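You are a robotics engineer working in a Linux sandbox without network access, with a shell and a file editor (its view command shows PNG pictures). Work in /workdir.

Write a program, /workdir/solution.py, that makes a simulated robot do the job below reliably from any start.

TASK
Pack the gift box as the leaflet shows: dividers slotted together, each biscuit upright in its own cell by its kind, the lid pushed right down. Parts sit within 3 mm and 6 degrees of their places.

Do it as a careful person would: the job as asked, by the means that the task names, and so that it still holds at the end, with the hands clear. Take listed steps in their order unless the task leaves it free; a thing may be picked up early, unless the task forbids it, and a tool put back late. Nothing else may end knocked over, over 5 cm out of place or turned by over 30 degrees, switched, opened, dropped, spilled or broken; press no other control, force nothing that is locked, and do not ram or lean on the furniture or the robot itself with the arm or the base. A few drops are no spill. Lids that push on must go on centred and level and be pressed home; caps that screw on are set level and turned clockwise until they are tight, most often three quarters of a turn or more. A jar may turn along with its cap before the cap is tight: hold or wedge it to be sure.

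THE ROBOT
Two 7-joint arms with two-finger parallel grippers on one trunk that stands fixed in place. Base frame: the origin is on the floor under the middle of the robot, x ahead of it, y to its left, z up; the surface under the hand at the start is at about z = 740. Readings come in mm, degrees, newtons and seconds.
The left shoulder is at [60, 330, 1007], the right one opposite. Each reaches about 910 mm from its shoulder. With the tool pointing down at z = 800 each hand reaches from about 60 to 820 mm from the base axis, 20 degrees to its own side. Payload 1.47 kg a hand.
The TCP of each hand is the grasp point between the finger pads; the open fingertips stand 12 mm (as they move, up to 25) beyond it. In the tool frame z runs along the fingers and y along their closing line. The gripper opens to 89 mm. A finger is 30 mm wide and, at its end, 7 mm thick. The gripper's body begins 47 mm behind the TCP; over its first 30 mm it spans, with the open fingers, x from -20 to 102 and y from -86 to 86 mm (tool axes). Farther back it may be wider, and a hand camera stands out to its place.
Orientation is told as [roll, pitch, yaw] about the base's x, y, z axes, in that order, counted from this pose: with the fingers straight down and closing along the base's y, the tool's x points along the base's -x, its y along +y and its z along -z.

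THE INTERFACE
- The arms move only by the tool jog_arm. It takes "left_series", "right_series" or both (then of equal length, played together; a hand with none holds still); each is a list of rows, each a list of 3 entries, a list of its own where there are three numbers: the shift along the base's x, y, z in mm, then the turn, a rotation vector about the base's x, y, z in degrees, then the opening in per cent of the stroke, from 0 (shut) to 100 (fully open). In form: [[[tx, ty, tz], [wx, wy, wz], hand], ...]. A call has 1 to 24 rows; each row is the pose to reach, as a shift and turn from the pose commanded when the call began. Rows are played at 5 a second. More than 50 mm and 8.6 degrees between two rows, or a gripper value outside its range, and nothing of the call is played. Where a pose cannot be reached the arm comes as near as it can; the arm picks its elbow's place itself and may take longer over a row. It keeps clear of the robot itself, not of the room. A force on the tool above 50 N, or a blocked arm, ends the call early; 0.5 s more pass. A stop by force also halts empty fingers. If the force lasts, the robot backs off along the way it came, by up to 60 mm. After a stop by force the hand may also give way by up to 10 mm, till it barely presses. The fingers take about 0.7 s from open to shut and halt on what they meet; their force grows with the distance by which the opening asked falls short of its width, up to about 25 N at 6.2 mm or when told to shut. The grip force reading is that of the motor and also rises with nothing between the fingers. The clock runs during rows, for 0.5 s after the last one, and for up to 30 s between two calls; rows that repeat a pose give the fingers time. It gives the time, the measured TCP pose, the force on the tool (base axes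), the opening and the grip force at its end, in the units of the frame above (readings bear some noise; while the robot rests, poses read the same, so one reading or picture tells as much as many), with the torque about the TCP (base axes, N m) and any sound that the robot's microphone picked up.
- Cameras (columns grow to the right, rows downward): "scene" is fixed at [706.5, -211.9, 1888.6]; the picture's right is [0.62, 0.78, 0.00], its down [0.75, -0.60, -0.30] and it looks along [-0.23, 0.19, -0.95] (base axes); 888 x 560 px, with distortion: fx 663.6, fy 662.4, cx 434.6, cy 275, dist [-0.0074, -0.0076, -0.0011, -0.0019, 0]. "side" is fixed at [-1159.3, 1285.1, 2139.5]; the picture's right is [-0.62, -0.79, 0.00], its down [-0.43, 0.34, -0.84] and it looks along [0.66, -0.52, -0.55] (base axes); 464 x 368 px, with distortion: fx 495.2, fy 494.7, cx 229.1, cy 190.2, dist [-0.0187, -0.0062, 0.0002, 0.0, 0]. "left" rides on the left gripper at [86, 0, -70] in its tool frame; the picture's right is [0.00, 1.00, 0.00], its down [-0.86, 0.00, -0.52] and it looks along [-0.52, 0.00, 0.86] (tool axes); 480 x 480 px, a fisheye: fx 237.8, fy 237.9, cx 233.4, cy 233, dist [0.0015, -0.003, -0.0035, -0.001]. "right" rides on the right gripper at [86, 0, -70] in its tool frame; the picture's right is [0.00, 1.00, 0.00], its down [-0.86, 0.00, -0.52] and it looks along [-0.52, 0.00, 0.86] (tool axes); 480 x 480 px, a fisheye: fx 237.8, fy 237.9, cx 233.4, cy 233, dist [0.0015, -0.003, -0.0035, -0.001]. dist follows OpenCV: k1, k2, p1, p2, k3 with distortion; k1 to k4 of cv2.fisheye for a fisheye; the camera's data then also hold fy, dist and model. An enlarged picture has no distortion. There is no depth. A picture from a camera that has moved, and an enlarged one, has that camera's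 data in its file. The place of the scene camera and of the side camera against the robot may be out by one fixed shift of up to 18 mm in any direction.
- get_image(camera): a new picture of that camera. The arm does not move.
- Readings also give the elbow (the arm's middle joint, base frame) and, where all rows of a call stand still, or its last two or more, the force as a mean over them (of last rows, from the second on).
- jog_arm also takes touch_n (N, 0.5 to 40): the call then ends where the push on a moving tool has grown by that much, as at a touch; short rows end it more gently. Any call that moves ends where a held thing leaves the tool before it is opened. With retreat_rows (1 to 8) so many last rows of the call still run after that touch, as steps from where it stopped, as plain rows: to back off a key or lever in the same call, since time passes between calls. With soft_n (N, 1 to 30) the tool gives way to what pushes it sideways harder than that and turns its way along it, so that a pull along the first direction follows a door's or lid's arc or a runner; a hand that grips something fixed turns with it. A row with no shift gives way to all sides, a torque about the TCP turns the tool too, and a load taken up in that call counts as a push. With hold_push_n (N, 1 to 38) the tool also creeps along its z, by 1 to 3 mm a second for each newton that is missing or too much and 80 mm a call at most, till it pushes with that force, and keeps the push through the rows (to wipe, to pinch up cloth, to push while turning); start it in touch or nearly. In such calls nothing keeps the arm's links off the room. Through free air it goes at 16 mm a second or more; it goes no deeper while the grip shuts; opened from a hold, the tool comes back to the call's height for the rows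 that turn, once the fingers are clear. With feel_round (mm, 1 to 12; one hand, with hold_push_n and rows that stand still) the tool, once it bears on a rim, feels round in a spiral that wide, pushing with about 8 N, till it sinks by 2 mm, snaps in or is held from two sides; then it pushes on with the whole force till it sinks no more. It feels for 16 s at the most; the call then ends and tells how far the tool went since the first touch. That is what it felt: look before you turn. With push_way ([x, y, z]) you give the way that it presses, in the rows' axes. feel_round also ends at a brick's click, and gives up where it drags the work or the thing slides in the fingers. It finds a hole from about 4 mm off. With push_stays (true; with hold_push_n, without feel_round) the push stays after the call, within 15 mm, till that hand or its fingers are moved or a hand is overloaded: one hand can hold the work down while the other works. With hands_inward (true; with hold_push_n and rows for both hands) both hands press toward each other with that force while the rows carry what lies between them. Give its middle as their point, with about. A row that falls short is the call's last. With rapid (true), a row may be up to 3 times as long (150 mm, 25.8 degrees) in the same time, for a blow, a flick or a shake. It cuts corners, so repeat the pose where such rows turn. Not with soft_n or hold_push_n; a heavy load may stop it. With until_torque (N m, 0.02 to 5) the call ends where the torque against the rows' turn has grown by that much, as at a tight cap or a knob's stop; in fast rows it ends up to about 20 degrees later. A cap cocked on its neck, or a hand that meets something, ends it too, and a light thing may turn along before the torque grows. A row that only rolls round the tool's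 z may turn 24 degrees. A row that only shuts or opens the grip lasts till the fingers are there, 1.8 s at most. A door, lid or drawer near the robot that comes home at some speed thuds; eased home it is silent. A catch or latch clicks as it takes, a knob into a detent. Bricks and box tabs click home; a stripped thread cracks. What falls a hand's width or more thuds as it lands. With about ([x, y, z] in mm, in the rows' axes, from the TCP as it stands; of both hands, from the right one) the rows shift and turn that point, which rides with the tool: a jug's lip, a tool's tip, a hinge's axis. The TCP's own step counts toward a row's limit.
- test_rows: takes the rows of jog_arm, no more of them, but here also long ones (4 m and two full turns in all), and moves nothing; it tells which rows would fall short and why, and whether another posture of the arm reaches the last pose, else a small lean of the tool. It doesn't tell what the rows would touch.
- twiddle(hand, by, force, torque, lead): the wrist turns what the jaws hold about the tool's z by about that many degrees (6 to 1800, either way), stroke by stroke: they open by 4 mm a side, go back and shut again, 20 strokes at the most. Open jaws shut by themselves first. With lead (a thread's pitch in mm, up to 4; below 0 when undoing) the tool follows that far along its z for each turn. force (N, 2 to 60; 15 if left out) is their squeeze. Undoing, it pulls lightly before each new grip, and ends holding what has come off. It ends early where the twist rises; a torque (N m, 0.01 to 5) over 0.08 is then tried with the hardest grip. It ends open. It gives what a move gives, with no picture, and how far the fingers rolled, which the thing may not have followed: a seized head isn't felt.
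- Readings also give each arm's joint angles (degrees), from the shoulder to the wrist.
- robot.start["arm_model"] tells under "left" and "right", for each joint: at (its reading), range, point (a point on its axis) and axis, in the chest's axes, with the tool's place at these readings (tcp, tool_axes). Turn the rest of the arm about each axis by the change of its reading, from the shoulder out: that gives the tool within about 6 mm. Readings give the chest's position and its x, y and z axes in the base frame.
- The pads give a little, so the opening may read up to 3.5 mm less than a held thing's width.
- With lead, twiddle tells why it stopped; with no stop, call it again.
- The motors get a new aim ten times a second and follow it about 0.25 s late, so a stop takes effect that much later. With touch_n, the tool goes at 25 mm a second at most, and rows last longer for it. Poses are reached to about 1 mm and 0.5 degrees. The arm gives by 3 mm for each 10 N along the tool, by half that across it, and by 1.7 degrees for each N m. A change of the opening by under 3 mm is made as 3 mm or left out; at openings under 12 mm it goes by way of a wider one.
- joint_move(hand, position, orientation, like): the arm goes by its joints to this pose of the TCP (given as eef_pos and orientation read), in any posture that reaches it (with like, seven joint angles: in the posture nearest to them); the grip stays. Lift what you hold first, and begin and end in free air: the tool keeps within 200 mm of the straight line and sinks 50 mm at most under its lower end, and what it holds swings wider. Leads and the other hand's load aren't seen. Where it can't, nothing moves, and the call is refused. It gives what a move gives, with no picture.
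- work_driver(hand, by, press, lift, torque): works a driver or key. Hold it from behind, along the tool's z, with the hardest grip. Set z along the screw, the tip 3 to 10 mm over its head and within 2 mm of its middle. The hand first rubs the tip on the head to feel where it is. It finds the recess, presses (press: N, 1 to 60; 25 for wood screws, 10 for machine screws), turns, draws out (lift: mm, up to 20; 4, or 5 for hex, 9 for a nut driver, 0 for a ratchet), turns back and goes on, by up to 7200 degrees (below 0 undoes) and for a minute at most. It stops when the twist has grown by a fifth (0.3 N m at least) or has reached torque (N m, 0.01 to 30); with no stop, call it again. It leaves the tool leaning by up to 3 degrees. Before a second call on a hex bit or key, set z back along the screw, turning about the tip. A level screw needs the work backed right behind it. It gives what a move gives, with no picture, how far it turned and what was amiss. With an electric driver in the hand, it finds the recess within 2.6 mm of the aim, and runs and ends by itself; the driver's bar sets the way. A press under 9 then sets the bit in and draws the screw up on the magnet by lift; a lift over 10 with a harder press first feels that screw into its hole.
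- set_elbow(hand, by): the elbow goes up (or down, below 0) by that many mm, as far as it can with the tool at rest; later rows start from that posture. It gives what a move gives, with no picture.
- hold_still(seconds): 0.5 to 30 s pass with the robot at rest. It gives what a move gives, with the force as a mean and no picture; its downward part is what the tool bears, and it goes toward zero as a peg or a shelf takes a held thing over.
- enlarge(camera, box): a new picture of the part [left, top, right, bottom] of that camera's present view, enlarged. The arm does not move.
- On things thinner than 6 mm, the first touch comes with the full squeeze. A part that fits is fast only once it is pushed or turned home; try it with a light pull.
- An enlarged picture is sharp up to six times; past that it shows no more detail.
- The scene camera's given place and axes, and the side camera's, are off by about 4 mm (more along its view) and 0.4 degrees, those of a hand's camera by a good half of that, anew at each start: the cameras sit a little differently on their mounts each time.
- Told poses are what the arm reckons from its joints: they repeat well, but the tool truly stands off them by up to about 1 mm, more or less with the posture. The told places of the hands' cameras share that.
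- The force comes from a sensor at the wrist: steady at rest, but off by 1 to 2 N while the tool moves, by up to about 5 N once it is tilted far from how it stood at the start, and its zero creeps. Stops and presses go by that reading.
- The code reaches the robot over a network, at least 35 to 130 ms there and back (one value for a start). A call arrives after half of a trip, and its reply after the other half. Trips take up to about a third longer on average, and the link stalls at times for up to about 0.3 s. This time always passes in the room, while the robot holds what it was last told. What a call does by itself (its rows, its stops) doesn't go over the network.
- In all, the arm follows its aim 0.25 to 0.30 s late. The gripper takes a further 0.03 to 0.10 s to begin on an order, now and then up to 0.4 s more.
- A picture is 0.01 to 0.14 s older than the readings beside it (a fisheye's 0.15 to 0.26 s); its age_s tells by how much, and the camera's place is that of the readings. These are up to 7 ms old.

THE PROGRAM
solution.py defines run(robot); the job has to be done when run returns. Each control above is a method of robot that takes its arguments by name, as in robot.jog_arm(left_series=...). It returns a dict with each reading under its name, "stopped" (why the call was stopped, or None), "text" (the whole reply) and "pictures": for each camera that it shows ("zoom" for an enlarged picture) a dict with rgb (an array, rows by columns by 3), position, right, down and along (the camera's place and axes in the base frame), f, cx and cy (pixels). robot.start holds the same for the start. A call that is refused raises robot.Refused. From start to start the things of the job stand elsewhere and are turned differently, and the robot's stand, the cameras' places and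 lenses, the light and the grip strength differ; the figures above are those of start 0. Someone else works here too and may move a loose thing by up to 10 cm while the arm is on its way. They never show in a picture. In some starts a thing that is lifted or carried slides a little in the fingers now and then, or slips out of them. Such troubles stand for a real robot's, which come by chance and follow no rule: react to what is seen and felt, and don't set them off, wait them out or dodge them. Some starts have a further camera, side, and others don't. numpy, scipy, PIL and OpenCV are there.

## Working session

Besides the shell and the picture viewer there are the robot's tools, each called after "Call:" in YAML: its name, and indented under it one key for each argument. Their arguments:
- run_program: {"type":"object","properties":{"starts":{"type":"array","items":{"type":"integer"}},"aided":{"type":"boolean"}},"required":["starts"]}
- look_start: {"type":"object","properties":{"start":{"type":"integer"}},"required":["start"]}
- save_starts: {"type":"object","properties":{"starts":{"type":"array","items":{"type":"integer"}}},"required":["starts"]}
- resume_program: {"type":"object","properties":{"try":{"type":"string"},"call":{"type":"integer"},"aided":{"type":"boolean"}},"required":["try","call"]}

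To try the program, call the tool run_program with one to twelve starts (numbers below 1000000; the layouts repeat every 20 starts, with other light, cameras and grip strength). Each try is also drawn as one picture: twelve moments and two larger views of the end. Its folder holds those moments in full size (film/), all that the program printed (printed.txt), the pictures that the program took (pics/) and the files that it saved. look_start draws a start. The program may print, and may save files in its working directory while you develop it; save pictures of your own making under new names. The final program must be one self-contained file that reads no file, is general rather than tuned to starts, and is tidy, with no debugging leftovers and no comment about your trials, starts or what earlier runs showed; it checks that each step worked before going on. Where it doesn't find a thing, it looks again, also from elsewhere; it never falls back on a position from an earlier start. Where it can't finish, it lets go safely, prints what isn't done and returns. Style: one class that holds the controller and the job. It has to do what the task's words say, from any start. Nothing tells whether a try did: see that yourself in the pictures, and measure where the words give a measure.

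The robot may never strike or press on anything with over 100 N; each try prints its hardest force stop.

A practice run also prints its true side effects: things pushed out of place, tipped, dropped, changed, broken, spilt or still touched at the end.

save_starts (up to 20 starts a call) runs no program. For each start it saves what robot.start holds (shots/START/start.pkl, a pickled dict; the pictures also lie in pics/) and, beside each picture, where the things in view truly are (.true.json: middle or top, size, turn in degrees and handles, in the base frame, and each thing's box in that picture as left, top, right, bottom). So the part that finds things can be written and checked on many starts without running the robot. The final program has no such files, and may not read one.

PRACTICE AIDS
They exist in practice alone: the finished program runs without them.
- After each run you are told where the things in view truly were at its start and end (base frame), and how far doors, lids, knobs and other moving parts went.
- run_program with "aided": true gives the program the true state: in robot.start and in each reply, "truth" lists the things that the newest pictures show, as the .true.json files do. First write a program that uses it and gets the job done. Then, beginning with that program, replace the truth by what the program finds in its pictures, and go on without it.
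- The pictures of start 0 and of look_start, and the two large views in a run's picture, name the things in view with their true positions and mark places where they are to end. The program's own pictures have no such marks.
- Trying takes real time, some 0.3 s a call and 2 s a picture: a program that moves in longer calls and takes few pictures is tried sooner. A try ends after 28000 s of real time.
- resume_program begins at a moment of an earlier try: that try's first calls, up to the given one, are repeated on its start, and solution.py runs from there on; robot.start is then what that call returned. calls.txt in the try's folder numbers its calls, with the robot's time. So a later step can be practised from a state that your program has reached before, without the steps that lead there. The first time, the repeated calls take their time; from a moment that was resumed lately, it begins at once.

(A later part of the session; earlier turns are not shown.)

Call:
run_program:
  starts: [180,181,182,183,184,185,187,188,191,193,196,198]
  aided: true

```text
start 180: the program ran to its end; ended at 342 s after 257 calls; force stops 0; side effects: none; picture: runs/030_start180/film.png
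truly, at the start (base frame, mm): gift box middle [531.0, 58.0, 761.0], turned 41.0 degrees; long divider middle [297.0, -251.0, 762.0], turned -90.0 degrees; long divider middle [328.0, -252.0, 762.0], turned -90.0 degrees; short divider middle [359.0, -252.0, 762.0], turned -90.0 degrees; short divider middle [390.0, -252.0, 762.0], turned -90.0 degrees; short divider middle [421.0, -252.0, 762.0], turned -90.0 degrees; chocolate sandwich biscuit middle [336.0, 472.0, 766.0], turned -41.0 degrees; vanilla sandwich biscuit middle [351.0, 364.0, 766.0], turned 112.0 degrees; pistachio sandwich biscuit middle [349.0, 279.0, 766.0], turned 135.0 degrees; chocolate sandwich biscuit middle [429.0, 447.0, 766.0], turned 158.0 degrees; vanilla sandwich biscuit middle [427.0, 362.0, 766.0], turned -179.0 degrees; pistachio sandwich biscuit middle [424.0, 245.0, 766.0], turned 53.0 degrees; pistachio sandwich biscuit middle [515.0, 246.0, 766.0], turned 170.0 degrees; vanilla sandwich biscuit middle [503.0, 360.0, 766.0], turned -110.0 degrees; chocolate sandwich biscuit middle [505.0, 445.0, 766.0], turned -87.0 degrees; pistachio sandwich biscuit middle [593.0, 270.0, 766.0], turned -37.0 degrees
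truly, at the end (base frame, mm): gift box middle [533.0, 58.0, 761.0], turned 41.0 degrees; long divider middle [551.0, 39.0, 756.0], turned -138.0 degrees; long divider middle [517.0, 78.0, 756.0], turned -138.0 degrees; short divider middle [495.0, 24.0, 756.0], turned -49.0 degrees; short divider middle [572.0, 93.0, 756.0], turned -49.0 degrees; short divider middle [534.0, 58.0, 756.0], turned -49.0 degrees; chocolate sandwich biscuit middle [336.0, 472.0, 766.0], turned -41.0 degrees; vanilla sandwich biscuit middle [351.0, 364.0, 766.0], turned 112.0 degrees; pistachio sandwich biscuit middle [349.0, 279.0, 766.0], turned 135.0 degrees; chocolate sandwich biscuit middle [429.0, 447.0, 766.0], turned 158.0 degrees; vanilla sandwich biscuit middle [427.0, 362.0, 766.0], turned -179.0 degrees; pistachio sandwich biscuit middle [424.0, 245.0, 766.0], turned 53.0 degrees; pistachio sandwich biscuit middle [515.0, 246.0, 766.0], turned 170.0 degrees; vanilla sandwich biscuit middle [554.0, 75.0, 760.0], turned -154.0 degrees; chocolate sandwich biscuit middle [505.0, 445.0, 766.0], turned -87.0 degrees; pistachio sandwich biscuit middle [593.0, 270.0, 766.0], turned -37.0 degrees

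start 181: the program ran to its end; ended at 360 s after 249 calls; force stops 0; side effects: none; picture: runs/030_start181/film.png
truly, at the start (base frame, mm): gift box middle [475.0, 105.0, 761.0], turned -92.0 degrees; long divider middle [238.0, -217.0, 762.0], turned -88.0 degrees; long divider middle [268.0, -216.0, 762.0], turned -88.0 degrees; short divider middle [299.0, -215.0, 762.0], turned -88.0 degrees; short divider middle [330.0, -214.0, 762.0], turned -88.0 degrees; short divider middle [361.0, -213.0, 762.0], turned -88.0 degrees; chocolate sandwich biscuit middle [254.0, 506.0, 766.0], turned -38.0 degrees; vanilla sandwich biscuit middle [254.0, 404.0, 766.0], turned 59.0 degrees; pistachio sandwich biscuit middle [288.0, 300.0, 766.0], turned 138.0 degrees; chocolate sandwich biscuit middle [354.0, 508.0, 766.0], turned 61.0 degrees; vanilla sandwich biscuit middle [327.0, 377.0, 766.0], turned 125.0 degrees; pistachio sandwich biscuit middle [364.0, 302.0, 766.0], turned -153.0 degrees; pistachio sandwich biscuit middle [440.0, 305.0, 766.0], turned -130.0 degrees; vanilla sandwich biscuit middle [437.0, 390.0, 766.0], turned -107.0 degrees; chocolate sandwich biscuit middle [456.0, 496.0, 766.0], turned -67.0 degrees; pistachio sandwich biscuit middle [537.0, 283.0, 766.0], turned 117.0 degrees
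truly, at the end (base frame, mm): gift box middle [475.0, 106.0, 761.0], turned -92.0 degrees; long divider middle [501.0, 105.0, 756.0], turned -92.0 degrees; long divider middle [449.0, 108.0, 756.0], turned -92.0 degrees; short divider middle [472.0, 55.0, 756.0], turned -2.0 degrees; short divider middle [478.0, 158.0, 756.0], turned -2.0 degrees; short divider middle [476.0, 106.0, 756.0], turned -3.0 degrees; chocolate sandwich biscuit middle [254.0, 506.0, 766.0], turned -38.0 degrees; vanilla sandwich biscuit middle [254.0, 404.0, 766.0], turned 59.0 degrees; pistachio sandwich biscuit middle [288.0, 300.0, 766.0], turned 138.0 degrees; chocolate sandwich biscuit middle [354.0, 508.0, 766.0], turned 61.0 degrees; vanilla sandwich biscuit middle [327.0, 377.0, 766.0], turned 125.0 degrees; pistachio sandwich biscuit middle [364.0, 302.0, 766.0], turned -153.0 degrees; pistachio sandwich biscuit middle [440.0, 305.0, 766.0], turned -130.0 degrees; vanilla sandwich biscuit middle [424.0, 134.0, 760.0], turned 150.0 degrees; chocolate sandwich biscuit middle [456.0, 496.0, 766.0], turned -67.0 degrees; pistachio sandwich biscuit middle [537.0, 283.0, 766.0], turned 117.0 degrees

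start 182: the program ran to its end; ended at 361 s after 238 calls; force stops 0; side effects: none; picture: runs/030_start182/film.png
truly, at the start (base frame, mm): gift box middle [475.0, 91.0, 761.0], turned 177.0 degrees; long divider middle [299.0, -234.0, 762.0], turned -86.0 degrees; long divider middle [330.0, -232.0, 762.0], turned -86.0 degrees; short divider middle [361.0, -230.0, 762.0], turned -86.0 degrees; short divider middle [392.0, -228.0, 762.0], turned -86.0 degrees; short divider middle [423.0, -226.0, 762.0], turned -86.0 degrees; chocolate sandwich biscuit middle [285.0, 474.0, 762.0], turned -82.0 degrees; vanilla sandwich biscuit middle [350.0, 385.0, 766.0], turned 112.0 degrees; pistachio sandwich biscuit middle [323.0, 249.0, 766.0], turned -153.0 degrees; chocolate sandwich biscuit middle [407.0, 477.0, 766.0], turned -62.0 degrees; vanilla sandwich biscuit middle [426.0, 384.0, 766.0], turned -179.0 degrees; pistachio sandwich biscuit middle [427.0, 256.0, 766.0], turned 151.0 degrees; pistachio sandwich biscuit middle [501.0, 298.0, 766.0], turned -133.0 degrees; vanilla sandwich biscuit middle [502.0, 383.0, 766.0], turned -110.0 degrees; chocolate sandwich biscuit middle [503.0, 468.0, 766.0], turned -87.0 degrees; pistachio sandwich biscuit middle [609.0, 328.0, 766.0], turned -90.0 degrees
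truly, at the end (base frame, mm): gift box middle [477.0, 92.0, 761.0], turned 177.0 degrees; long divider middle [479.0, 117.0, 756.0], turned -3.0 degrees; long divider middle [477.0, 66.0, 756.0], turned -3.0 degrees; short divider middle [531.0, 90.0, 756.0], turned -93.0 degrees; short divider middle [478.0, 92.0, 756.0], turned -93.0 degrees; short divider middle [427.0, 94.0, 756.0], turned -93.0 degrees; chocolate sandwich biscuit middle [285.0, 474.0, 762.0], turned -82.0 degrees; vanilla sandwich biscuit middle [350.0, 385.0, 766.0], turned 112.0 degrees; pistachio sandwich biscuit middle [323.0, 249.0, 766.0], turned -153.0 degrees; chocolate sandwich biscuit middle [407.0, 477.0, 766.0], turned -62.0 degrees; vanilla sandwich biscuit middle [426.0, 384.0, 766.0], turned -179.0 degrees; pistachio sandwich biscuit middle [427.0, 256.0, 766.0], turned 151.0 degrees; pistachio sandwich biscuit middle [501.0, 298.0, 766.0], turned -133.0 degrees; vanilla sandwich biscuit middle [398.0, 95.0, 760.0], turned 146.0 degrees; chocolate sandwich biscuit middle [503.0, 468.0, 766.0], turned -87.0 degrees; pistachio sandwich biscuit middle [609.0, 328.0, 766.0], turned -90.0 degrees

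start 183: the program ran to its end; ended at 394 s after 278 calls; force stops 0; side effects: none; picture: runs/030_start183/film.png
truly, at the start (base frame, mm): gift box middle [484.0, -52.0, 761.0], turned -3.0 degrees; long divider middle [252.0, -340.0, 762.0], turned -91.0 degrees; long divider middle [283.0, -341.0, 762.0], turned -91.0 degrees; short divider middle [314.0, -341.0, 762.0], turned -91.0 degrees; short divider middle [345.0, -342.0, 762.0], turned -91.0 degrees; short divider middle [376.0, -342.0, 762.0], turned -91.0 degrees; chocolate sandwich biscuit middle [286.0, 309.0, 766.0], turned 88.0 degrees; vanilla sandwich biscuit middle [261.0, 248.0, 766.0], turned -81.0 degrees; pistachio sandwich biscuit middle [256.0, 94.0, 766.0], turned -38.0 degrees; chocolate sandwich biscuit middle [381.0, 307.0, 766.0], turned 149.0 degrees; vanilla sandwich biscuit middle [361.0, 237.0, 766.0], turned 177.0 degrees; pistachio sandwich biscuit middle [356.0, 136.0, 766.0], turned -157.0 degrees; pistachio sandwich biscuit middle [432.0, 133.0, 766.0], turned -134.0 degrees; vanilla sandwich biscuit middle [435.0, 218.0, 766.0], turned -111.0 degrees; chocolate sandwich biscuit middle [486.0, 350.0, 766.0], turned 73.0 degrees; pistachio sandwich biscuit middle [525.0, 121.0, 766.0], turned -132.0 degrees
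truly, at the end (base frame, mm): gift box middle [490.0, -53.0, 761.0], turned -3.0 degrees; long divider middle [492.0, -27.0, 756.0], turned -3.0 degrees; long divider middle [489.0, -79.0, 756.0], turned -3.0 degrees; short divider middle [542.0, -56.0, 756.0], turned -93.0 degrees; short divider middle [438.0, -50.0, 756.0], turned -93.0 degrees; short divider middle [490.0, -53.0, 756.0], turned -93.0 degrees; vanilla sandwich biscuit middle [261.0, 248.0, 766.0], turned -81.0 degrees; pistachio sandwich biscuit middle [256.0, 94.0, 766.0], turned -38.0 degrees; chocolate sandwich biscuit middle [381.0, 307.0, 766.0], turned 149.0 degrees; vanilla sandwich biscuit middle [361.0, 237.0, 766.0], turned 177.0 degrees; pistachio sandwich biscuit middle [356.0, 136.0, 766.0], turned -157.0 degrees; pistachio sandwich biscuit middle [432.0, 133.0, 766.0], turned -134.0 degrees; vanilla sandwich biscuit middle [465.0, -49.0, 760.0], turned -96.0 degrees; chocolate sandwich biscuit middle [486.0, 350.0, 766.0], turned 73.0 degrees; pistachio sandwich biscuit middle [525.0, 121.0, 766.0], turned -132.0 degrees; vanilla sandwich biscuit middle [527.0, 188.0, 766.0], turned 100.0 degrees

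start 184: the program ran to its end; ended at 339 s after 237 calls; force stops 0; side effects: none; picture: runs/030_start184/film.png
truly, at the start (base frame, mm): gift box middle [452.0, 55.0, 761.0], turned -101.0 degrees; long divider middle [305.0, -240.0, 762.0], turned -90.0 degrees; long divider middle [336.0, -240.0, 762.0], turned -90.0 degrees; short divider middle [367.0, -240.0, 762.0], turned -90.0 degrees; short divider middle [398.0, -240.0, 762.0], turned -90.0 degrees; short divider middle [429.0, -240.0, 762.0], turned -90.0 degrees; chocolate sandwich biscuit middle [296.0, 421.0, 766.0], turned 87.0 degrees; vanilla sandwich biscuit middle [346.0, 333.0, 766.0], turned 74.0 degrees; pistachio sandwich biscuit middle [304.0, 207.0, 766.0], turned 28.0 degrees; chocolate sandwich biscuit middle [405.0, 443.0, 766.0], turned -36.0 degrees; vanilla sandwich biscuit middle [413.0, 340.0, 766.0], turned -179.0 degrees; pistachio sandwich biscuit middle [421.0, 274.0, 766.0], turned -12.0 degrees; pistachio sandwich biscuit middle [487.0, 253.0, 766.0], turned -133.0 degrees; vanilla sandwich biscuit middle [489.0, 338.0, 766.0], turned -110.0 degrees; chocolate sandwich biscuit middle [488.0, 466.0, 766.0], turned 34.0 degrees; pistachio sandwich biscuit middle [589.0, 264.0, 766.0], turned 101.0 degrees
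truly, at the end (base frame, mm): gift box middle [456.0, 54.0, 761.0], turned -101.0 degrees; long divider middle [481.0, 49.0, 756.0], turned -101.0 degrees; long divider middle [431.0, 60.0, 756.0], turned -101.0 degrees; short divider middle [446.0, 3.0, 756.0], turned -12.0 degrees; short divider middle [465.0, 105.0, 756.0], turned -11.0 degrees; short divider middle [456.0, 53.0, 756.0], turned -12.0 degrees; chocolate sandwich biscuit middle [296.0, 421.0, 766.0], turned 87.0 degrees; vanilla sandwich biscuit middle [346.0, 333.0, 766.0], turned 74.0 degrees; pistachio sandwich biscuit middle [304.0, 207.0, 766.0], turned 28.0 degrees; chocolate sandwich biscuit middle [405.0, 443.0, 766.0], turned -36.0 degrees; vanilla sandwich biscuit middle [413.0, 340.0, 766.0], turned -179.0 degrees; pistachio sandwich biscuit middle [421.0, 274.0, 766.0], turned -12.0 degrees; pistachio sandwich biscuit middle [487.0, 253.0, 766.0], turned -133.0 degrees; vanilla sandwich biscuit middle [408.0, 90.0, 760.0], turned -26.0 degrees; chocolate sandwich biscuit middle [488.0, 466.0, 766.0], turned 34.0 degrees; pistachio sandwich biscuit middle [589.0, 264.0, 766.0], turned 101.0 degrees

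start 185: the program ran to its end; ended at 393 s after 292 calls; force stops 0; side effects: none; picture: runs/030_start185/film.png
truly, at the start (base frame, mm): gift box middle [512.0, 45.0, 761.0], turned -81.0 degrees; long divider middle [290.0, -265.0, 762.0], turned -86.0 degrees; long divider middle [320.0, -263.0, 762.0], turned -86.0 degrees; short divider middle [351.0, -261.0, 762.0], turned -86.0 degrees; short divider middle [382.0, -259.0, 762.0], turned -86.0 degrees; short divider middle [413.0, -257.0, 762.0], turned -86.0 degrees; chocolate sandwich biscuit middle [356.0, 442.0, 766.0], turned -129.0 degrees; vanilla sandwich biscuit middle [332.0, 372.0, 766.0], turned -113.0 degrees; pistachio sandwich biscuit middle [338.0, 254.0, 766.0], turned -15.0 degrees; chocolate sandwich biscuit middle [427.0, 425.0, 766.0], turned 159.0 degrees; vanilla sandwich biscuit middle [427.0, 340.0, 766.0], turned -178.0 degrees; pistachio sandwich biscuit middle [427.0, 255.0, 766.0], turned -155.0 degrees; pistachio sandwich biscuit middle [503.0, 255.0, 766.0], turned -132.0 degrees; vanilla sandwich biscuit middle [503.0, 340.0, 766.0], turned -109.0 degrees; chocolate sandwich biscuit middle [535.0, 455.0, 766.0], turned 13.0 degrees; pistachio sandwich biscuit middle [570.0, 204.0, 766.0], turned 1.0 degrees
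truly, at the end (base frame, mm): gift box middle [510.0, 47.0, 761.0], turned -80.0 degrees; long divider middle [535.0, 53.0, 756.0], turned -80.0 degrees; long divider middle [484.0, 44.0, 756.0], turned -80.0 degrees; short divider middle [519.0, -3.0, 756.0], turned 10.0 degrees; short divider middle [501.0, 99.0, 756.0], turned 10.0 degrees; short divider middle [510.0, 48.0, 756.0], turned 9.0 degrees; chocolate sandwich biscuit middle [356.0, 442.0, 766.0], turned -129.0 degrees; vanilla sandwich biscuit middle [332.0, 372.0, 766.0], turned -113.0 degrees; pistachio sandwich biscuit middle [338.0, 254.0, 766.0], turned -15.0 degrees; chocolate sandwich biscuit middle [427.0, 425.0, 766.0], turned 159.0 degrees; vanilla sandwich biscuit middle [427.0, 340.0, 766.0], turned -178.0 degrees; pistachio sandwich biscuit middle [427.0, 255.0, 766.0], turned -155.0 degrees; pistachio sandwich biscuit middle [503.0, 255.0, 766.0], turned -132.0 degrees; vanilla sandwich biscuit middle [499.0, 123.0, 760.0], turned -96.0 degrees; chocolate sandwich biscuit middle [535.0, 455.0, 766.0], turned 13.0 degrees; pistachio sandwich biscuit middle [570.0, 204.0, 766.0], turned 1.0 degrees

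start 187: the program ran to its end; ended at 417 s after 295 calls; force stops 0; side effects: none; picture: runs/030_start187/film.png
truly, at the start (base frame, mm): gift box middle [506.0, 16.0, 761.0], turned -157.0 degrees; long divider middle [307.0, -261.0, 762.0], turned -91.0 degrees; long divider middle [338.0, -261.0, 762.0], turned -91.0 degrees; short divider middle [369.0, -261.0, 762.0], turned -91.0 degrees; short divider middle [400.0, -262.0, 762.0], turned -91.0 degrees; short divider middle [431.0, -262.0, 762.0], turned -91.0 degrees; chocolate sandwich biscuit middle [303.0, 386.0, 766.0], turned -114.0 degrees; vanilla sandwich biscuit middle [347.0, 301.0, 766.0], turned 32.0 degrees; pistachio sandwich biscuit middle [351.0, 205.0, 766.0], turned 136.0 degrees; chocolate sandwich biscuit middle [437.0, 406.0, 766.0], turned -126.0 degrees; vanilla sandwich biscuit middle [427.0, 290.0, 766.0], turned -178.0 degrees; pistachio sandwich biscuit middle [427.0, 205.0, 766.0], turned -155.0 degrees; pistachio sandwich biscuit middle [503.0, 205.0, 766.0], turned -132.0 degrees; vanilla sandwich biscuit middle [503.0, 290.0, 766.0], turned -109.0 degrees; chocolate sandwich biscuit middle [503.0, 375.0, 766.0], turned -86.0 degrees; pistachio sandwich biscuit middle [609.0, 191.0, 766.0], turned -56.0 degrees
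truly, at the end (base frame, mm): gift box middle [508.0, 18.0, 761.0], turned -157.0 degrees; long divider middle [518.0, -6.0, 756.0], turned -157.0 degrees; long divider middle [499.0, 42.0, 756.0], turned -157.0 degrees; short divider middle [556.0, 38.0, 756.0], turned -68.0 degrees; short divider middle [508.0, 18.0, 756.0], turned -68.0 degrees; short divider middle [460.0, -3.0, 756.0], turned -68.0 degrees; chocolate sandwich biscuit middle [303.0, 386.0, 766.0], turned -114.0 degrees; vanilla sandwich biscuit middle [347.0, 301.0, 766.0], turned 32.0 degrees; pistachio sandwich biscuit middle [351.0, 205.0, 766.0], turned 136.0 degrees; chocolate sandwich biscuit middle [437.0, 406.0, 766.0], turned -126.0 degrees; vanilla sandwich biscuit middle [427.0, 290.0, 766.0], turned -178.0 degrees; pistachio sandwich biscuit middle [427.0, 205.0, 766.0], turned -155.0 degrees; pistachio sandwich biscuit middle [503.0, 205.0, 766.0], turned -132.0 degrees; vanilla sandwich biscuit middle [513.0, 75.0, 760.0], turned -82.0 degrees; chocolate sandwich biscuit middle [503.0, 375.0, 766.0], turned -86.0 degrees; pistachio sandwich biscuit middle [609.0, 191.0, 766.0], turned -56.0 degrees

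start 188: the program ran to its end; ended at 321 s after 238 calls; force stops 0; side effects: none; picture: runs/030_start188/film.png
truly, at the start (base frame, mm): gift box middle [430.0, 90.0, 761.0], turned -91.0 degrees; long divider middle [245.0, -223.0, 762.0], turned -92.0 degrees; long divider middle [276.0, -224.0, 762.0], turned -92.0 degrees; short divider middle [307.0, -225.0, 762.0], turned -92.0 degrees; short divider middle [338.0, -226.0, 762.0], turned -92.0 degrees; short divider middle [369.0, -228.0, 762.0], turned -92.0 degrees; chocolate sandwich biscuit middle [291.0, 512.0, 766.0], turned 67.0 degrees; vanilla sandwich biscuit middle [300.0, 404.0, 766.0], turned -25.0 degrees; pistachio sandwich biscuit middle [279.0, 272.0, 766.0], turned 162.0 degrees; chocolate sandwich biscuit middle [373.0, 507.0, 766.0], turned 82.0 degrees; vanilla sandwich biscuit middle [377.0, 390.0, 766.0], turned -178.0 degrees; pistachio sandwich biscuit middle [378.0, 254.0, 766.0], turned 64.0 degrees; pistachio sandwich biscuit middle [446.0, 289.0, 766.0], turned 1.0 degrees; vanilla sandwich biscuit middle [453.0, 390.0, 766.0], turned -109.0 degrees; chocolate sandwich biscuit middle [467.0, 508.0, 766.0], turned -149.0 degrees; pistachio sandwich biscuit middle [529.0, 305.0, 766.0], turned -63.0 degrees
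truly, at the end (base frame, mm): gift box middle [434.0, 91.0, 761.0], turned -91.0 degrees; long divider middle [459.0, 90.0, 756.0], turned -91.0 degrees; long divider middle [407.0, 92.0, 756.0], turned -91.0 degrees; short divider middle [432.0, 39.0, 756.0], turned -1.0 degrees; short divider middle [435.0, 144.0, 756.0], turned -2.0 degrees; short divider middle [434.0, 91.0, 756.0], turned -1.0 degrees; chocolate sandwich biscuit middle [291.0, 512.0, 766.0], turned 67.0 degrees; vanilla sandwich biscuit middle [300.0, 404.0, 766.0], turned -25.0 degrees; pistachio sandwich biscuit middle [279.0, 272.0, 766.0], turned 162.0 degrees; chocolate sandwich biscuit middle [373.0, 507.0, 766.0], turned 82.0 degrees; vanilla sandwich biscuit middle [377.0, 390.0, 766.0], turned -178.0 degrees; pistachio sandwich biscuit middle [378.0, 254.0, 766.0], turned 64.0 degrees; pistachio sandwich biscuit middle [446.0, 289.0, 766.0], turned 1.0 degrees; vanilla sandwich biscuit middle [436.0, 169.0, 760.0], turned -120.0 degrees; chocolate sandwich biscuit middle [467.0, 508.0, 766.0], turned -149.0 degrees; pistachio sandwich biscuit middle [529.0, 305.0, 766.0], turned -63.0 degrees

start 191: the program ran to its end; ended at 329 s after 241 calls; force stops 0; side effects: none; picture: runs/030_start191/film.png
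truly, at the start (base frame, mm): gift box middle [535.0, 14.0, 761.0], turned -95.0 degrees; long divider middle [286.0, -272.0, 762.0], turned -93.0 degrees; long divider middle [317.0, -273.0, 762.0], turned -93.0 degrees; short divider middle [348.0, -275.0, 762.0], turned -93.0 degrees; short divider middle [379.0, -277.0, 762.0], turned -93.0 degrees; short divider middle [410.0, -278.0, 762.0], turned -93.0 degrees; chocolate sandwich biscuit middle [310.0, 393.0, 766.0], turned -76.0 degrees; vanilla sandwich biscuit middle [351.0, 290.0, 766.0], turned 113.0 degrees; pistachio sandwich biscuit middle [326.0, 192.0, 766.0], turned 134.0 degrees; chocolate sandwich biscuit middle [437.0, 369.0, 766.0], turned -83.0 degrees; vanilla sandwich biscuit middle [427.0, 290.0, 766.0], turned -178.0 degrees; pistachio sandwich biscuit middle [427.0, 205.0, 766.0], turned -155.0 degrees; pistachio sandwich biscuit middle [503.0, 205.0, 766.0], turned -132.0 degrees; vanilla sandwich biscuit middle [503.0, 290.0, 766.0], turned -109.0 degrees; chocolate sandwich biscuit middle [503.0, 375.0, 766.0], turned -86.0 degrees; pistachio sandwich biscuit middle [596.0, 169.0, 766.0], turned 3.0 degrees
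truly, at the end (base frame, mm): gift box middle [536.0, 14.0, 761.0], turned -95.0 degrees; long divider middle [561.0, 12.0, 756.0], turned -95.0 degrees; long divider middle [510.0, 17.0, 756.0], turned -95.0 degrees; short divider middle [531.0, -37.0, 756.0], turned -5.0 degrees; short divider middle [541.0, 66.0, 756.0], turned -5.0 degrees; short divider middle [536.0, 14.0, 756.0], turned -5.0 degrees; chocolate sandwich biscuit middle [310.0, 393.0, 766.0], turned -76.0 degrees; vanilla sandwich biscuit middle [351.0, 290.0, 766.0], turned 113.0 degrees; pistachio sandwich biscuit middle [326.0, 192.0, 766.0], turned 134.0 degrees; chocolate sandwich biscuit middle [437.0, 369.0, 766.0], turned -83.0 degrees; vanilla sandwich biscuit middle [427.0, 290.0, 766.0], turned -178.0 degrees; pistachio sandwich biscuit middle [427.0, 205.0, 766.0], turned -155.0 degrees; pistachio sandwich biscuit middle [503.0, 205.0, 766.0], turned -132.0 degrees; vanilla sandwich biscuit middle [543.0, 92.0, 760.0], turned -110.0 degrees; chocolate sandwich biscuit middle [503.0, 375.0, 766.0], turned -86.0 degrees; pistachio sandwich biscuit middle [596.0, 169.0, 766.0], turned 3.0 degrees

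start 193: the program ran to its end; ended at 346 s after 248 calls; force stops 0; side effects: none; picture: runs/030_start193/film.png
truly, at the start (base frame, mm): gift box middle [423.0, 53.0, 761.0], turned 168.0 degrees; long divider middle [255.0, -260.0, 762.0], turned -91.0 degrees; long divider middle [286.0, -261.0, 762.0], turned -91.0 degrees; short divider middle [317.0, -261.0, 762.0], turned -91.0 degrees; short divider middle [348.0, -262.0, 762.0], turned -91.0 degrees; short divider middle [379.0, -263.0, 762.0], turned -91.0 degrees; chocolate sandwich biscuit middle [288.0, 407.0, 766.0], turned 89.0 degrees; vanilla sandwich biscuit middle [287.0, 322.0, 766.0], turned 112.0 degrees; pistachio sandwich biscuit middle [263.0, 230.0, 766.0], turned -109.0 degrees; chocolate sandwich biscuit middle [367.0, 427.0, 766.0], turned -129.0 degrees; vanilla sandwich biscuit middle [372.0, 359.0, 766.0], turned 15.0 degrees; pistachio sandwich biscuit middle [362.0, 236.0, 766.0], turned -156.0 degrees; pistachio sandwich biscuit middle [443.0, 224.0, 766.0], turned -49.0 degrees; vanilla sandwich biscuit middle [439.0, 321.0, 766.0], turned -110.0 degrees; chocolate sandwich biscuit middle [440.0, 406.0, 766.0], turned -87.0 degrees; pistachio sandwich biscuit middle [549.0, 213.0, 766.0], turned 91.0 degrees
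truly, at the end (base frame, mm): gift box middle [425.0, 51.0, 761.0], turned 168.0 degrees; long divider middle [430.0, 77.0, 756.0], turned -12.0 degrees; long divider middle [420.0, 26.0, 756.0], turned -12.0 degrees; short divider middle [476.0, 41.0, 756.0], turned -102.0 degrees; short divider middle [374.0, 62.0, 756.0], turned -102.0 degrees; short divider middle [425.0, 51.0, 756.0], turned -101.0 degrees; chocolate sandwich biscuit middle [288.0, 407.0, 766.0], turned 89.0 degrees; vanilla sandwich biscuit middle [287.0, 322.0, 766.0], turned 112.0 degrees; pistachio sandwich biscuit middle [263.0, 230.0, 766.0], turned -109.0 degrees; chocolate sandwich biscuit middle [367.0, 427.0, 766.0], turned -129.0 degrees; vanilla sandwich biscuit middle [372.0, 359.0, 766.0], turned 15.0 degrees; pistachio sandwich biscuit middle [362.0, 236.0, 766.0], turned -156.0 degrees; pistachio sandwich biscuit middle [443.0, 224.0, 766.0], turned -49.0 degrees; vanilla sandwich biscuit middle [390.0, 5.0, 760.0], turned -117.0 degrees; chocolate sandwich biscuit middle [440.0, 406.0, 766.0], turned -87.0 degrees; pistachio sandwich biscuit middle [549.0, 213.0, 766.0], turned 91.0 degrees

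start 196: the program ran to its end; ended at 323 s after 239 calls; force stops 0; side effects: none; picture: runs/030_start196/film.png
truly, at the start (base frame, mm): gift box middle [538.0, 48.0, 761.0], turned 163.0 degrees; long divider middle [355.0, -240.0, 762.0], turned -90.0 degrees; long divider middle [386.0, -240.0, 762.0], turned -90.0 degrees; short divider middle [417.0, -240.0, 762.0], turned -90.0 degrees; short divider middle [448.0, -240.0, 762.0], turned -90.0 degrees; short divider middle [479.0, -240.0, 762.0], turned -90.0 degrees; chocolate sandwich biscuit middle [373.0, 479.0, 766.0], turned -87.0 degrees; vanilla sandwich biscuit middle [371.0, 303.0, 766.0], turned 156.0 degrees; pistachio sandwich biscuit middle [402.0, 213.0, 766.0], turned -119.0 degrees; chocolate sandwich biscuit middle [466.0, 445.0, 766.0], turned -31.0 degrees; vanilla sandwich biscuit middle [477.0, 340.0, 766.0], turned -178.0 degrees; pistachio sandwich biscuit middle [477.0, 255.0, 766.0], turned -155.0 degrees; pistachio sandwich biscuit middle [569.0, 222.0, 766.0], turned 124.0 degrees; vanilla sandwich biscuit middle [553.0, 340.0, 766.0], turned -109.0 degrees; chocolate sandwich biscuit middle [581.0, 460.0, 766.0], turned -32.0 degrees; pistachio sandwich biscuit middle [649.0, 219.0, 766.0], turned 99.0 degrees
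truly, at the end (base frame, mm): gift box middle [540.0, 47.0, 761.0], turned 163.0 degrees; long divider middle [548.0, 72.0, 756.0], turned -17.0 degrees; long divider middle [532.0, 22.0, 756.0], turned -17.0 degrees; short divider middle [589.0, 32.0, 756.0], turned -107.0 degrees; short divider middle [540.0, 47.0, 756.0], turned -107.0 degrees; short divider middle [490.0, 62.0, 756.0], turned -107.0 degrees; chocolate sandwich biscuit middle [373.0, 479.0, 766.0], turned -87.0 degrees; vanilla sandwich biscuit middle [371.0, 303.0, 766.0], turned 156.0 degrees; pistachio sandwich biscuit middle [402.0, 213.0, 766.0], turned -119.0 degrees; chocolate sandwich biscuit middle [466.0, 445.0, 766.0], turned -31.0 degrees; vanilla sandwich biscuit middle [498.0, 5.0, 760.0], turned 169.0 degrees; pistachio sandwich biscuit middle [477.0, 255.0, 766.0], turned -155.0 degrees; pistachio sandwich biscuit middle [569.0, 222.0, 766.0], turned 124.0 degrees; vanilla sandwich biscuit middle [553.0, 340.0, 766.0], turned -109.0 degrees; chocolate sandwich biscuit middle [581.0, 460.0, 766.0], turned -32.0 degrees; pistachio sandwich biscuit middle [649.0, 219.0, 766.0], turned 99.0 degrees

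start 198: the program ran to its end; ended at 325 s after 237 calls; force stops 0; side effects: none; picture: runs/030_start198/film.png
truly, at the start (base frame, mm): gift box middle [477.0, -34.0, 761.0], turned -92.0 degrees; long divider middle [347.0, -303.0, 762.0], turned -95.0 degrees; long divider middle [378.0, -306.0, 762.0], turned -95.0 degrees; short divider middle [409.0, -308.0, 762.0], turned -95.0 degrees; short divider middle [439.0, -311.0, 762.0], turned -95.0 degrees; short divider middle [470.0, -313.0, 762.0], turned -95.0 degrees; chocolate sandwich biscuit middle [379.0, 419.0, 766.0], turned 135.0 degrees; vanilla sandwich biscuit middle [386.0, 304.0, 766.0], turned 14.0 degrees; pistachio sandwich biscuit middle [366.0, 152.0, 766.0], turned 40.0 degrees; chocolate sandwich biscuit middle [455.0, 349.0, 766.0], turned 16.0 degrees; vanilla sandwich biscuit middle [464.0, 288.0, 766.0], turned -180.0 degrees; pistachio sandwich biscuit middle [461.0, 203.0, 766.0], turned -157.0 degrees; pistachio sandwich biscuit middle [537.0, 200.0, 766.0], turned -134.0 degrees; vanilla sandwich biscuit middle [540.0, 285.0, 766.0], turned -111.0 degrees; chocolate sandwich biscuit middle [527.0, 404.0, 766.0], turned 4.0 degrees; pistachio sandwich biscuit middle [613.0, 198.0, 766.0], turned -65.0 degrees
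truly, at the end (base frame, mm): gift box middle [480.0, -34.0, 761.0], turned -91.0 degrees; long divider middle [506.0, -36.0, 756.0], turned -91.0 degrees; long divider middle [454.0, -34.0, 756.0], turned -91.0 degrees; short divider middle [481.0, 18.0, 756.0], turned -1.0 degrees; short divider middle [480.0, -34.0, 756.0], turned -1.0 degrees; short divider middle [479.0, -86.0, 756.0], turned -2.0 degrees; chocolate sandwich biscuit middle [379.0, 419.0, 766.0], turned 135.0 degrees; vanilla sandwich biscuit middle [386.0, 304.0, 766.0], turned 14.0 degrees; pistachio sandwich biscuit middle [366.0, 152.0, 766.0], turned 40.0 degrees; chocolate sandwich biscuit middle [455.0, 349.0, 766.0], turned 16.0 degrees; vanilla sandwich biscuit middle [481.0, -8.0, 760.0], turned 174.0 degrees; pistachio sandwich biscuit middle [461.0, 203.0, 766.0], turned -157.0 degrees; pistachio sandwich biscuit middle [537.0, 200.0, 766.0], turned -134.0 degrees; vanilla sandwich biscuit middle [540.0, 285.0, 766.0], turned -111.0 degrees; chocolate sandwich biscuit middle [527.0, 404.0, 766.0], turned 4.0 degrees; pistachio sandwich biscuit middle [613.0, 198.0, 766.0], turned -65.0 degrees
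```

```bash
cd /workdir; grep -h "WEDGE" runs/030*/log.txt | cut -c8- | sort -k4,5 -s | cut -c7-130; python3 dev/dt2.py $(cd runs; ls -d 030*) | cut -c1-110 | head -70; grep -c "Traceback" runs/030*/log.txt | grep -v ":0"; cat runs/030*/printed.txt
```

```text
(26, 0) 32 10 tips 25.2 Fz 1.7 w 32.8 f 2.1 -> w 26.3 f 3.5 False False 24.5 [0, 0, 5, 1, 9]
(26, 52) 32 10 tips 25.9 Fz 2.8 w 32.8 f 0.6 -> w 28.9 f 5.7 False False 25.6 [0, 0, 0, 0, 1]
(78, 0) 32 10 tips 25.4 Fz 2.9 w 33.1 f 1.6 -> w 28.4 f 6.2 False False 25.2 [0, 0, 0, 0, 0]
(26, 0) 32 10 tips 25.8 Fz 1.8 w 32.7 f 1.4 -> w 29.7 f 9.0 False False 25.7 [0, 0, 0, 0, 0]
(26, 52) 32 10 tips 25.2 Fz 0.9 w 32.8 f 2.2 -> w 28.9 f 7.4 False False 25.2 [0, 0, 4, 0, 9]
(78, 0) 32 10 tips 25.5 Fz 2.2 w 32.5 f 1.6 -> w 24.9 f 2.6 False False 26.8 [0, 0, 0, 0, 0]
(26, 52) 32 10 tips 24.9 Fz 2.0 w 33.2 f 2.4 -> w 26.5 f 4.0 False False 24.8 [0, 0, 0, 0, 0]
(78, 0) 32 10 tips 25.9 Fz 3.1 w 31.9 f 1.4 -> w 29.3 f 9.8 False False 24.7 [0, 0, 0, 0, 0]
(78, 0) 32 10 tips 25.3 Fz 1.3 w 32.7 f 2.2 -> w 28.4 f 8.5 False False 24.8 [0, 0, 0, 1, 1]
(26, 52) 32 10 tips 24.7 Fz 0.7 w 33.1 f 2.0 -> w 25.2 f 17.5 False False 25.9 [0, 0, 1, 0, 0]
(26, 52) 32 10 tips 26.8 Fz 1.1 w 32.0 f 0.1 -> w 27.2 f 2.2 False False 26.0 [0, 0, 0, 0, 0]
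(26, 0) 32 10 tips 25.7 Fz 2.2 w 32.5 f 1.6 -> w 28.1 f 5.6 False False 25.2 [0, 0, 0, 0, 0]
(26, 0) 34 12 tips 24.2 Fz 7.5 w 34.9 f 1.6 -> w 34.6 f 11.4 False False 31.3 [0, 0, 7, 2, 10]
(26, 52) 34 12 tips 23.9 Fz 11.3 w 35.6 f 2.5 -> w 35.6 f 9.4 False False 31.2 [0, 0, 1, 0, 1]
(78, 0) 34 12 tips 23.6 Fz 8.8 w 35.6 f 3.1 -> w 35.6 f 12.7 False False 29.9 [0, 0, 0, 0, 0]
(26, 0) 34 12 tips 24.1 Fz 8.7 w 35.1 f 2.5 -> w 34.8 f 12.0 False False 30.0 [0, 0, 3, 3, 4]
(26, 52) 34 12 tips 24.1 Fz 0.9 w 34.8 f 2.5 -> w 30.8 f 9.0 False False 27.6 [0, 0, 4, 0, 9]
(78, 0) 34 12 tips 23.9 Fz 7.6 w 35.1 f 1.8 -> w 34.8 f 11.9 False False 30.0 [0, 0, 0, 0, 0]
(26, 52) 34 12 tips 23.5 Fz 7.6 w 35.6 f 2.7 -> w 35.1 f 11.0 False False 30.5 [0, 0, 0, 0, 0]
(78, 0) 34 12 tips 24.6 Fz 3.1 w 35.0 f 1.7 -> w 33.8 f 7.5 False False 30.4 [0, 0, 0, 0, 0]
(78, 0) 34 12 tips 23.8 Fz 8.5 w 35.3 f 2.0 -> w 34.6 f 12.2 False False 27.1 [0, 0, 0, 1, 1]
(26, 52) 34 12 tips 23.2 Fz 8.0 w 35.2 f 2.3 -> w 34.8 f 11.1 False False 28.8 [0, 0, 7, 5, 1]
(26, 52) 34 12 tips 24.0 Fz 7.4 w 35.2 f 1.3 -> w 35.2 f 11.5 False False 29.6 [0, 0, 0, 0, 0]
(26, 0) 34 12 tips 23.9 Fz 8.5 w 35.2 f 2.8 -> w 34.9 f 10.7 False False 29.9 [0, 0, 2, 1, 2]
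(26, 0) 34 6 tips 25.2 Fz 0.1 w 33.5 f 0.2 -> w 28.8 f 1.3 False False 27.7 [0, 0, 7, 2, 10]
(26, 52) 34 6 tips 25.3 Fz 1.3 w 34.5 f 0.8 -> w 30.8 f 5.2 False False 27.9 [0, 0, 0, 0, 1]
(78, 0) 34 6 tips 24.9 Fz 3.8 w 33.8 f 1.4 -> w 29.9 f 6.1 False False 27.4 [0, 0, 0, 0, 0]
(26, 0) 34 6 tips 28.3 Fz -0.1 w 34.0 f 0.4 -> w 28.4 f 0.4 False False 28.1 [0, 0, 3, 3, 4]
(26, 52) 34 6 tips 24.8 Fz -0.2 w 34.1 f 0.8 -> w 30.8 f 8.2 False False 26.4 [0, 0, 4, 0, 9]
(78, 0) 34 6 tips 24.8 Fz 0.2 w 34.0 f 0.3 -> w 30.0 f 6.4 False False 27.2 [0, 0, 0, 0, 0]
(26, 52) 34 6 tips 26.6 Fz 0.1 w 33.5 f 0.1 -> w 28.4 f 1.4 False False 27.5 [0, 0, 0, 9, 0]
(78, 0) 34 6 tips 28.5 Fz 0.8 w 33.4 f 0.5 -> w 28.1 f 0.6 False False 28.1 [0, 0, 0, 0, 0]
(78, 0) 34 6 tips 24.7 Fz 0.8 w 34.3 f 0.8 -> w 30.0 f 5.9 False False 27.1 [0, 0, 0, 1, 1]
(26, 52) 34 6 tips 24.4 Fz 0.7 w 34.4 f 0.9 -> w 30.4 f 8.6 False False 25.9 [0, 0, 3, 1, 0]
(26, 52) 34 6 tips 25.6 Fz 0.7 w 33.6 f 0.2 -> w 20.8 f 0.0 False False 28.0 [0, 0, 0, 0, 0]
(26, 0) 34 6 tips 24.8 Fz 1.1 w 34.3 f 1.1 -> w 29.6 f 5.4 False False 27.2 [0, 0, 2, 1, 2]
(26, 0) 36 8 tips 24.1 Fz 1.6 w 35.6 f 0.3 -> w 32.0 f 6.0 False False 28.8 [0, 0, 7, 2, 9]
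(26, 52) 36 8 tips 24.1 Fz 1.4 w 36.4 f 0.2 -> w 31.6 f 4.6 False False 29.2 [0, 0, 2, 1, 0]
(78, 0) 36 8 tips 23.4 Fz 1.2 w 36.7 f 1.7 -> w 32.4 f 7.7 False False 28.8 [0, 0, 0, 0, 0]
(26, 0) 36 8 tips 23.5 Fz 6.8 w 36.5 f 2.1 -> w 36.5 f 9.2 False False 32.1 [0, 0, 4, 8, 8]
(26, 52) 36 8 tips 23.1 Fz 6.8 w 36.8 f 14.0 -> w 36.0 f 7.8 False False 32.4 [0, 0, 7, 9, 2]
(78, 0) 36 8 tips 23.7 Fz 1.0 w 35.9 f 0.7 -> w 32.9 f 9.1 False False 29.3 [0, 0, 0, 0, 0]
(26, 52) 36 8 tips 22.9 Fz 6.8 w 36.5 f 1.8 -> w 36.5 f 9.9 False False 32.4 [0, 0, 9, 0, 2]
(78, 0) 36 8 tips 23.7 Fz 2.0 w 36.5 f 1.3 -> w 33.8 f 9.8 False False 29.6 [0, 0, 0, 0, 0]
(78, 0) 36 8 tips 24.0 Fz 1.0 w 35.6 f 0.1 -> w 31.4 f 4.5 False False 30.0 [0, 0, 0, 0, 1]
(26, 52) 36 8 tips 23.9 Fz 1.2 w 36.0 f 0.1 -> w 31.9 f 6.4 False False 29.2 [0, 0, 4, 0, 0]
(26, 52) 36 8 tips 23.1 Fz 6.8 w 36.8 f 1.3 -> w 36.4 f 11.0 False False 31.6 [0, 0, 2, 4, 2]
(26, 0) 36 8 tips 23.7 Fz 1.5 w 36.4 f 0.4 -> w 32.8 f 7.4 False False 29.2 [0, 0, 0, 0, 0]
(26, 0) 46 3 tips 24.4 Fz 0.5 w 47.2 f 0.3 -> w 30.2 f 2.9 False False 28.8 [0, 0, 5, 2, 10]
(26, 52) 46 3 tips 24.2 Fz 1.5 w 44.9 f 0.5 -> w 32.4 f 6.5 False False 28.9 [0, 0, 2, 1, 3]
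(78, 0) 46 3 tips 23.9 Fz 0.8 w 46.8 f 0.3 -> w 32.4 f 9.1 False False 28.4 [0, 0, 0, 0, 0]
(26, 0) 46 3 tips 23.9 Fz 0.0 w 47.2 f 0.1 -> w 32.1 f 9.6 False False 28.1 [0, 0, 3, 3, 4]
(26, 52) 46 3 tips 24.1 Fz -0.2 w 46.4 f 0.1 -> w 32.0 f 7.4 False False 28.3 [0, 0, 5, 1, 9]
(78, 0) 46 3 tips 24.1 Fz 0.5 w 45.2 f 0.0 -> w 31.5 f 8.8 False False 29.3 [0, 0, 0, 0, 0]
(26, 52) 46 3 tips 24.0 Fz 1.0 w 47.2 f 0.2 -> w 30.8 f 5.5 False False 28.4 [0, 0, 0, 9, 0]
(78, 0) 46 3 tips 24.1 Fz 1.5 w 46.7 f 0.4 -> w 32.3 f 8.0 False False 28.9 [0, 0, 0, 0, 0]
(78, 0) 46 3 tips 24.5 Fz -0.1 w 46.9 f 0.5 -> w 32.3 f 8.9 False False 28.7 [0, 0, 0, 1, 1]
(26, 52) 46 3 tips 23.9 Fz 0.3 w 47.5 f 0.1 -> w 31.6 f 5.9 False False 28.1 [0, 0, 0, 0, 2]
(26, 52) 46 3 tips 24.4 Fz 0.5 w 47.6 f 0.1 -> w 31.2 f 8.1 False False 28.4 [0, 0, 0, 0, 0]
(26, 0) 46 3 tips 23.9 Fz 0.7 w 47.3 f 0.2 -> w 31.6 f 6.3 False False 28.7 [0, 0, 2, 1, 3]
030_start180
  v33 170.3 take_ lower check | l+0.2/0 l+0.5/0 s+0.7/0
  v39 202.4 take_ lower check | l-0.5/0 l-0.2/0 s-0.0/0 s+0.0/0
  v46 235.3 take_ lower check | l-0.4/0 l-0.2/0 s-2.2/0 s+0.0/0 s+0.0/0
  v58 289.1 place[26_0] | l+1.0/0 l+0.4/0 s-0.7/5 s+0.0/10 s+1.4/2
  v62 303.6  | l+1.0/0 l+1.2/0 s+0.0/7 s+0.8/10 s+1.4/2
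  v70 327.4  | l+1.0/0 l+1.2/0 s-0.7/5 s+0.8/9 s+1.4/1
  v74 339.8  | l+1.0/0 l+1.1/0 s+0.0/7 s+0.8/9 s+1.4/2
030_start181
  v28 152.5 take_ lower check | l-0.1/0 l+0.1/0 s+0.0/0
  v34 187.0 take_ lower check | l-0.1/0 l-0.9/0 s+0.0/1 s+1.1/0
  v40 220.6 take_ lower check | l+0.9/0 l+1.1/0 s+0.9/0 s+0.0/1 s+1.0/4
  v44 241.1  | l+0.9/0 l+1.1/0 s+0.9/0 s+0.0/1 s+2.0/0
  v59 306.4 place[26_52] | l+1.0/0 l+1.0/0 s+0.9/1 s-0.0/1 s+2.0/0
  v63 322.6  | l+1.1/0 l+0.9/0 s+0.9/0 s+0.0/1 s+2.0/0
  v67 339.2  | l+1.1/0 l+0.9/0 s-0.1/2 s+0.0/0 s+2.0/1
  v71 358.0  | l+0.1/0 l+0.9/0 s-0.1/2 s+0.0/3 s+1.1/1
030_start182
  v28 159.5 take_ lower check | l+0.2/0 l-0.2/0 s+0.0/0
  v34 193.7 take_ lower check | l-0.8/0 l-0.2/0 s+0.0/0 s+0.0/0
  v40 228.0 take_ lower check | l-0.9/0 l-1.1/0 s-3.0/0 s-1.0/0 s+0.0/0
030_start183
  v36 192.7 take_ lower check | l-0.7/0 l-0.3/0 s-1.0/0
  v42 225.6 take_ lower check | l-0.7/0 l-0.2/0 s+0.0/0 s+0.1/0
  v48 258.4 take_ lower check | l+1.1/0 l+1.9/0 s+0.0/0 s+1.0/3 s+2.1/7
  v52 277.2  | l+1.2/0 l+0.8/0 s+0.0/0 s+1.0/0 s+2.1/7
  v53 286.3  | l+1.2/0 l+1.8/0 s+0.0/0 s+1.0/0 s+3.1/0
  v68 347.7 place[26_0] | l+0.2/0 l-0.2/0 s-1.0/4 s+0.0/8 s+1.1/8
  v72 364.2  | l-0.8/0 l-0.2/0 s-1.1/3 s+0.0/4 s+1.1/3
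030_start184
  v28 153.4 take_ lower check | l+0.7/0 l+0.5/0 s+0.2/0
  v34 188.1 take_ lower check | l+0.6/0 l+0.6/0 s+0.2/0 s+1.0/0
  v40 223.5 take_ lower check | l-0.4/0 l+0.2/0 s-1.0/0 s+0.0/0 s+0.8/0
  v52 276.9 place[26_52] | l+0.7/0 l+1.1/0 s-1.0/7 s+0.0/2 s+0.8/9
  v56 294.4  | l-0.3/0 l+1.3/0 s-1.0/5 s+0.0/9 s+0.8/1
  v60 308.1  | l-0.3/0 l+1.3/0 s-1.0/4 s-1.0/9 s+0.8/0
030_start185
  v28 146.7 take_ lower check | l-0.3/0 l-0.8/0 s+0.0/0
  v34 179.9 take_ lower check | l-0.4/0 l-0.8/0 s+0.0/1 s-0.2/0
  v40 213.8 take_ lower check | l-0.4/0 l-0.7/0 s-0.8/0 s-1.0/0 s-0.2/4
  v45 240.9  | l-0.4/0 l-0.7/0 s-0.8/0 s-0.0/0 s-0.2/0
  v48 256.5  | l+0.6/0 l+0.4/0 s-0.8/0 s+1.0/0 s+0.8/3
  v51 271.9  | l+0.5/0 l+1.4/0 s+0.4/0 s+1.0/0 s+1.8/0
  v52 281.1  | l-0.3/0 l+0.3/0 s+0.4/1 s+1.0/2 s+0.8/0
  v53 291.5  | l+0.6/0 l+0.3/0 s-0.6/0 s-0.0/0 s+0.8/0
030_start187
  v28 149.2 take_ lower check | l-0.0/0 l-0.1/0 s+0.4/0
  v39 215.6 take_ lower check | l+0.0/0 l-0.5/0 s+0.4/0 s+0.5/0
  v52 295.1 take_ lower check | l+0.9/0 l+1.3/0 s+0.8/0 s+0.4/0 s+1.4/3
  v56 312.0  | l+0.9/0 l+1.4/0 s+0.8/0 s+0.4/0 s+2.3/0
  v75 384.0 place[26_52] | l-0.2/0 l+1.2/0 s-0.1/2 s-0.0/0 s+1.0/9
  v79 400.2  | l-0.2/0 l+1.2/0 s-1.4/0 s+0.0/9 s+1.0/0
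030_start188
  v28 149.5 take_ lower check | l+0.3/0 l-0.3/0 s+0.0/0
  v34 183.7 take_ lower check | l+0.3/0 l+0.7/0 s+0.0/0 s+2.0/0
  v40 219.5 take_ lower check | l+0.5/0 l+0.5/0 s-1.0/0 s+1.0/0 s+2.0/0
030_start191
  v29 151.4 take_ lower check | l+0.4/0 l+0.5/0 s+0.0/0
  v35 186.2 take_ lower check | l-0.6/0 l-0.4/0 s-0.1/0 s+0.2/0
  v41 220.0 take_ lower check | l+1.4/0 l+0.6/0 s+0.8/0 s+0.0/1 s+1.2/1
  v65 311.1 place[78_0] | l+0.4/0 l+0.6/0 s+0.8/0 s+0.0/1 s+1.2/0
  v69 326.9  | l+0.3/0 l+0.6/0 s-0.2/0 s+0.0/1 s+1.2/1
030_start193
  v28 151.8 take_ lower check | l+0.5/0 l-0.5/0 s+0.0/0
  v34 185.2 take_ lower check | l-0.4/0 l-1.3/0 s+0.0/2 s-1.0/0
  v40 219.2 take_ lower check | l+0.4/0 l+0.7/0 s+0.2/0 s+0.0/0 s+1.2/9
  v44 236.8  | l+0.6/0 l+0.6/0 s+0.2/0 s-0.0/0 s+1.2/0
  v55 284.4 place[26_52] | l+0.4/0 l+0.8/0 s+0.2/1 s+0.0/0 s+2.2/0
  v59 298.6  | l+0.4/0 l-0.2/0 s+0.2/4 s+0.0/0 s+2.2/0
  v63 317.2  | l+1.4/0 l+0.8/0 s+1.2/0 s+1.0/2 s+2.2/0
```

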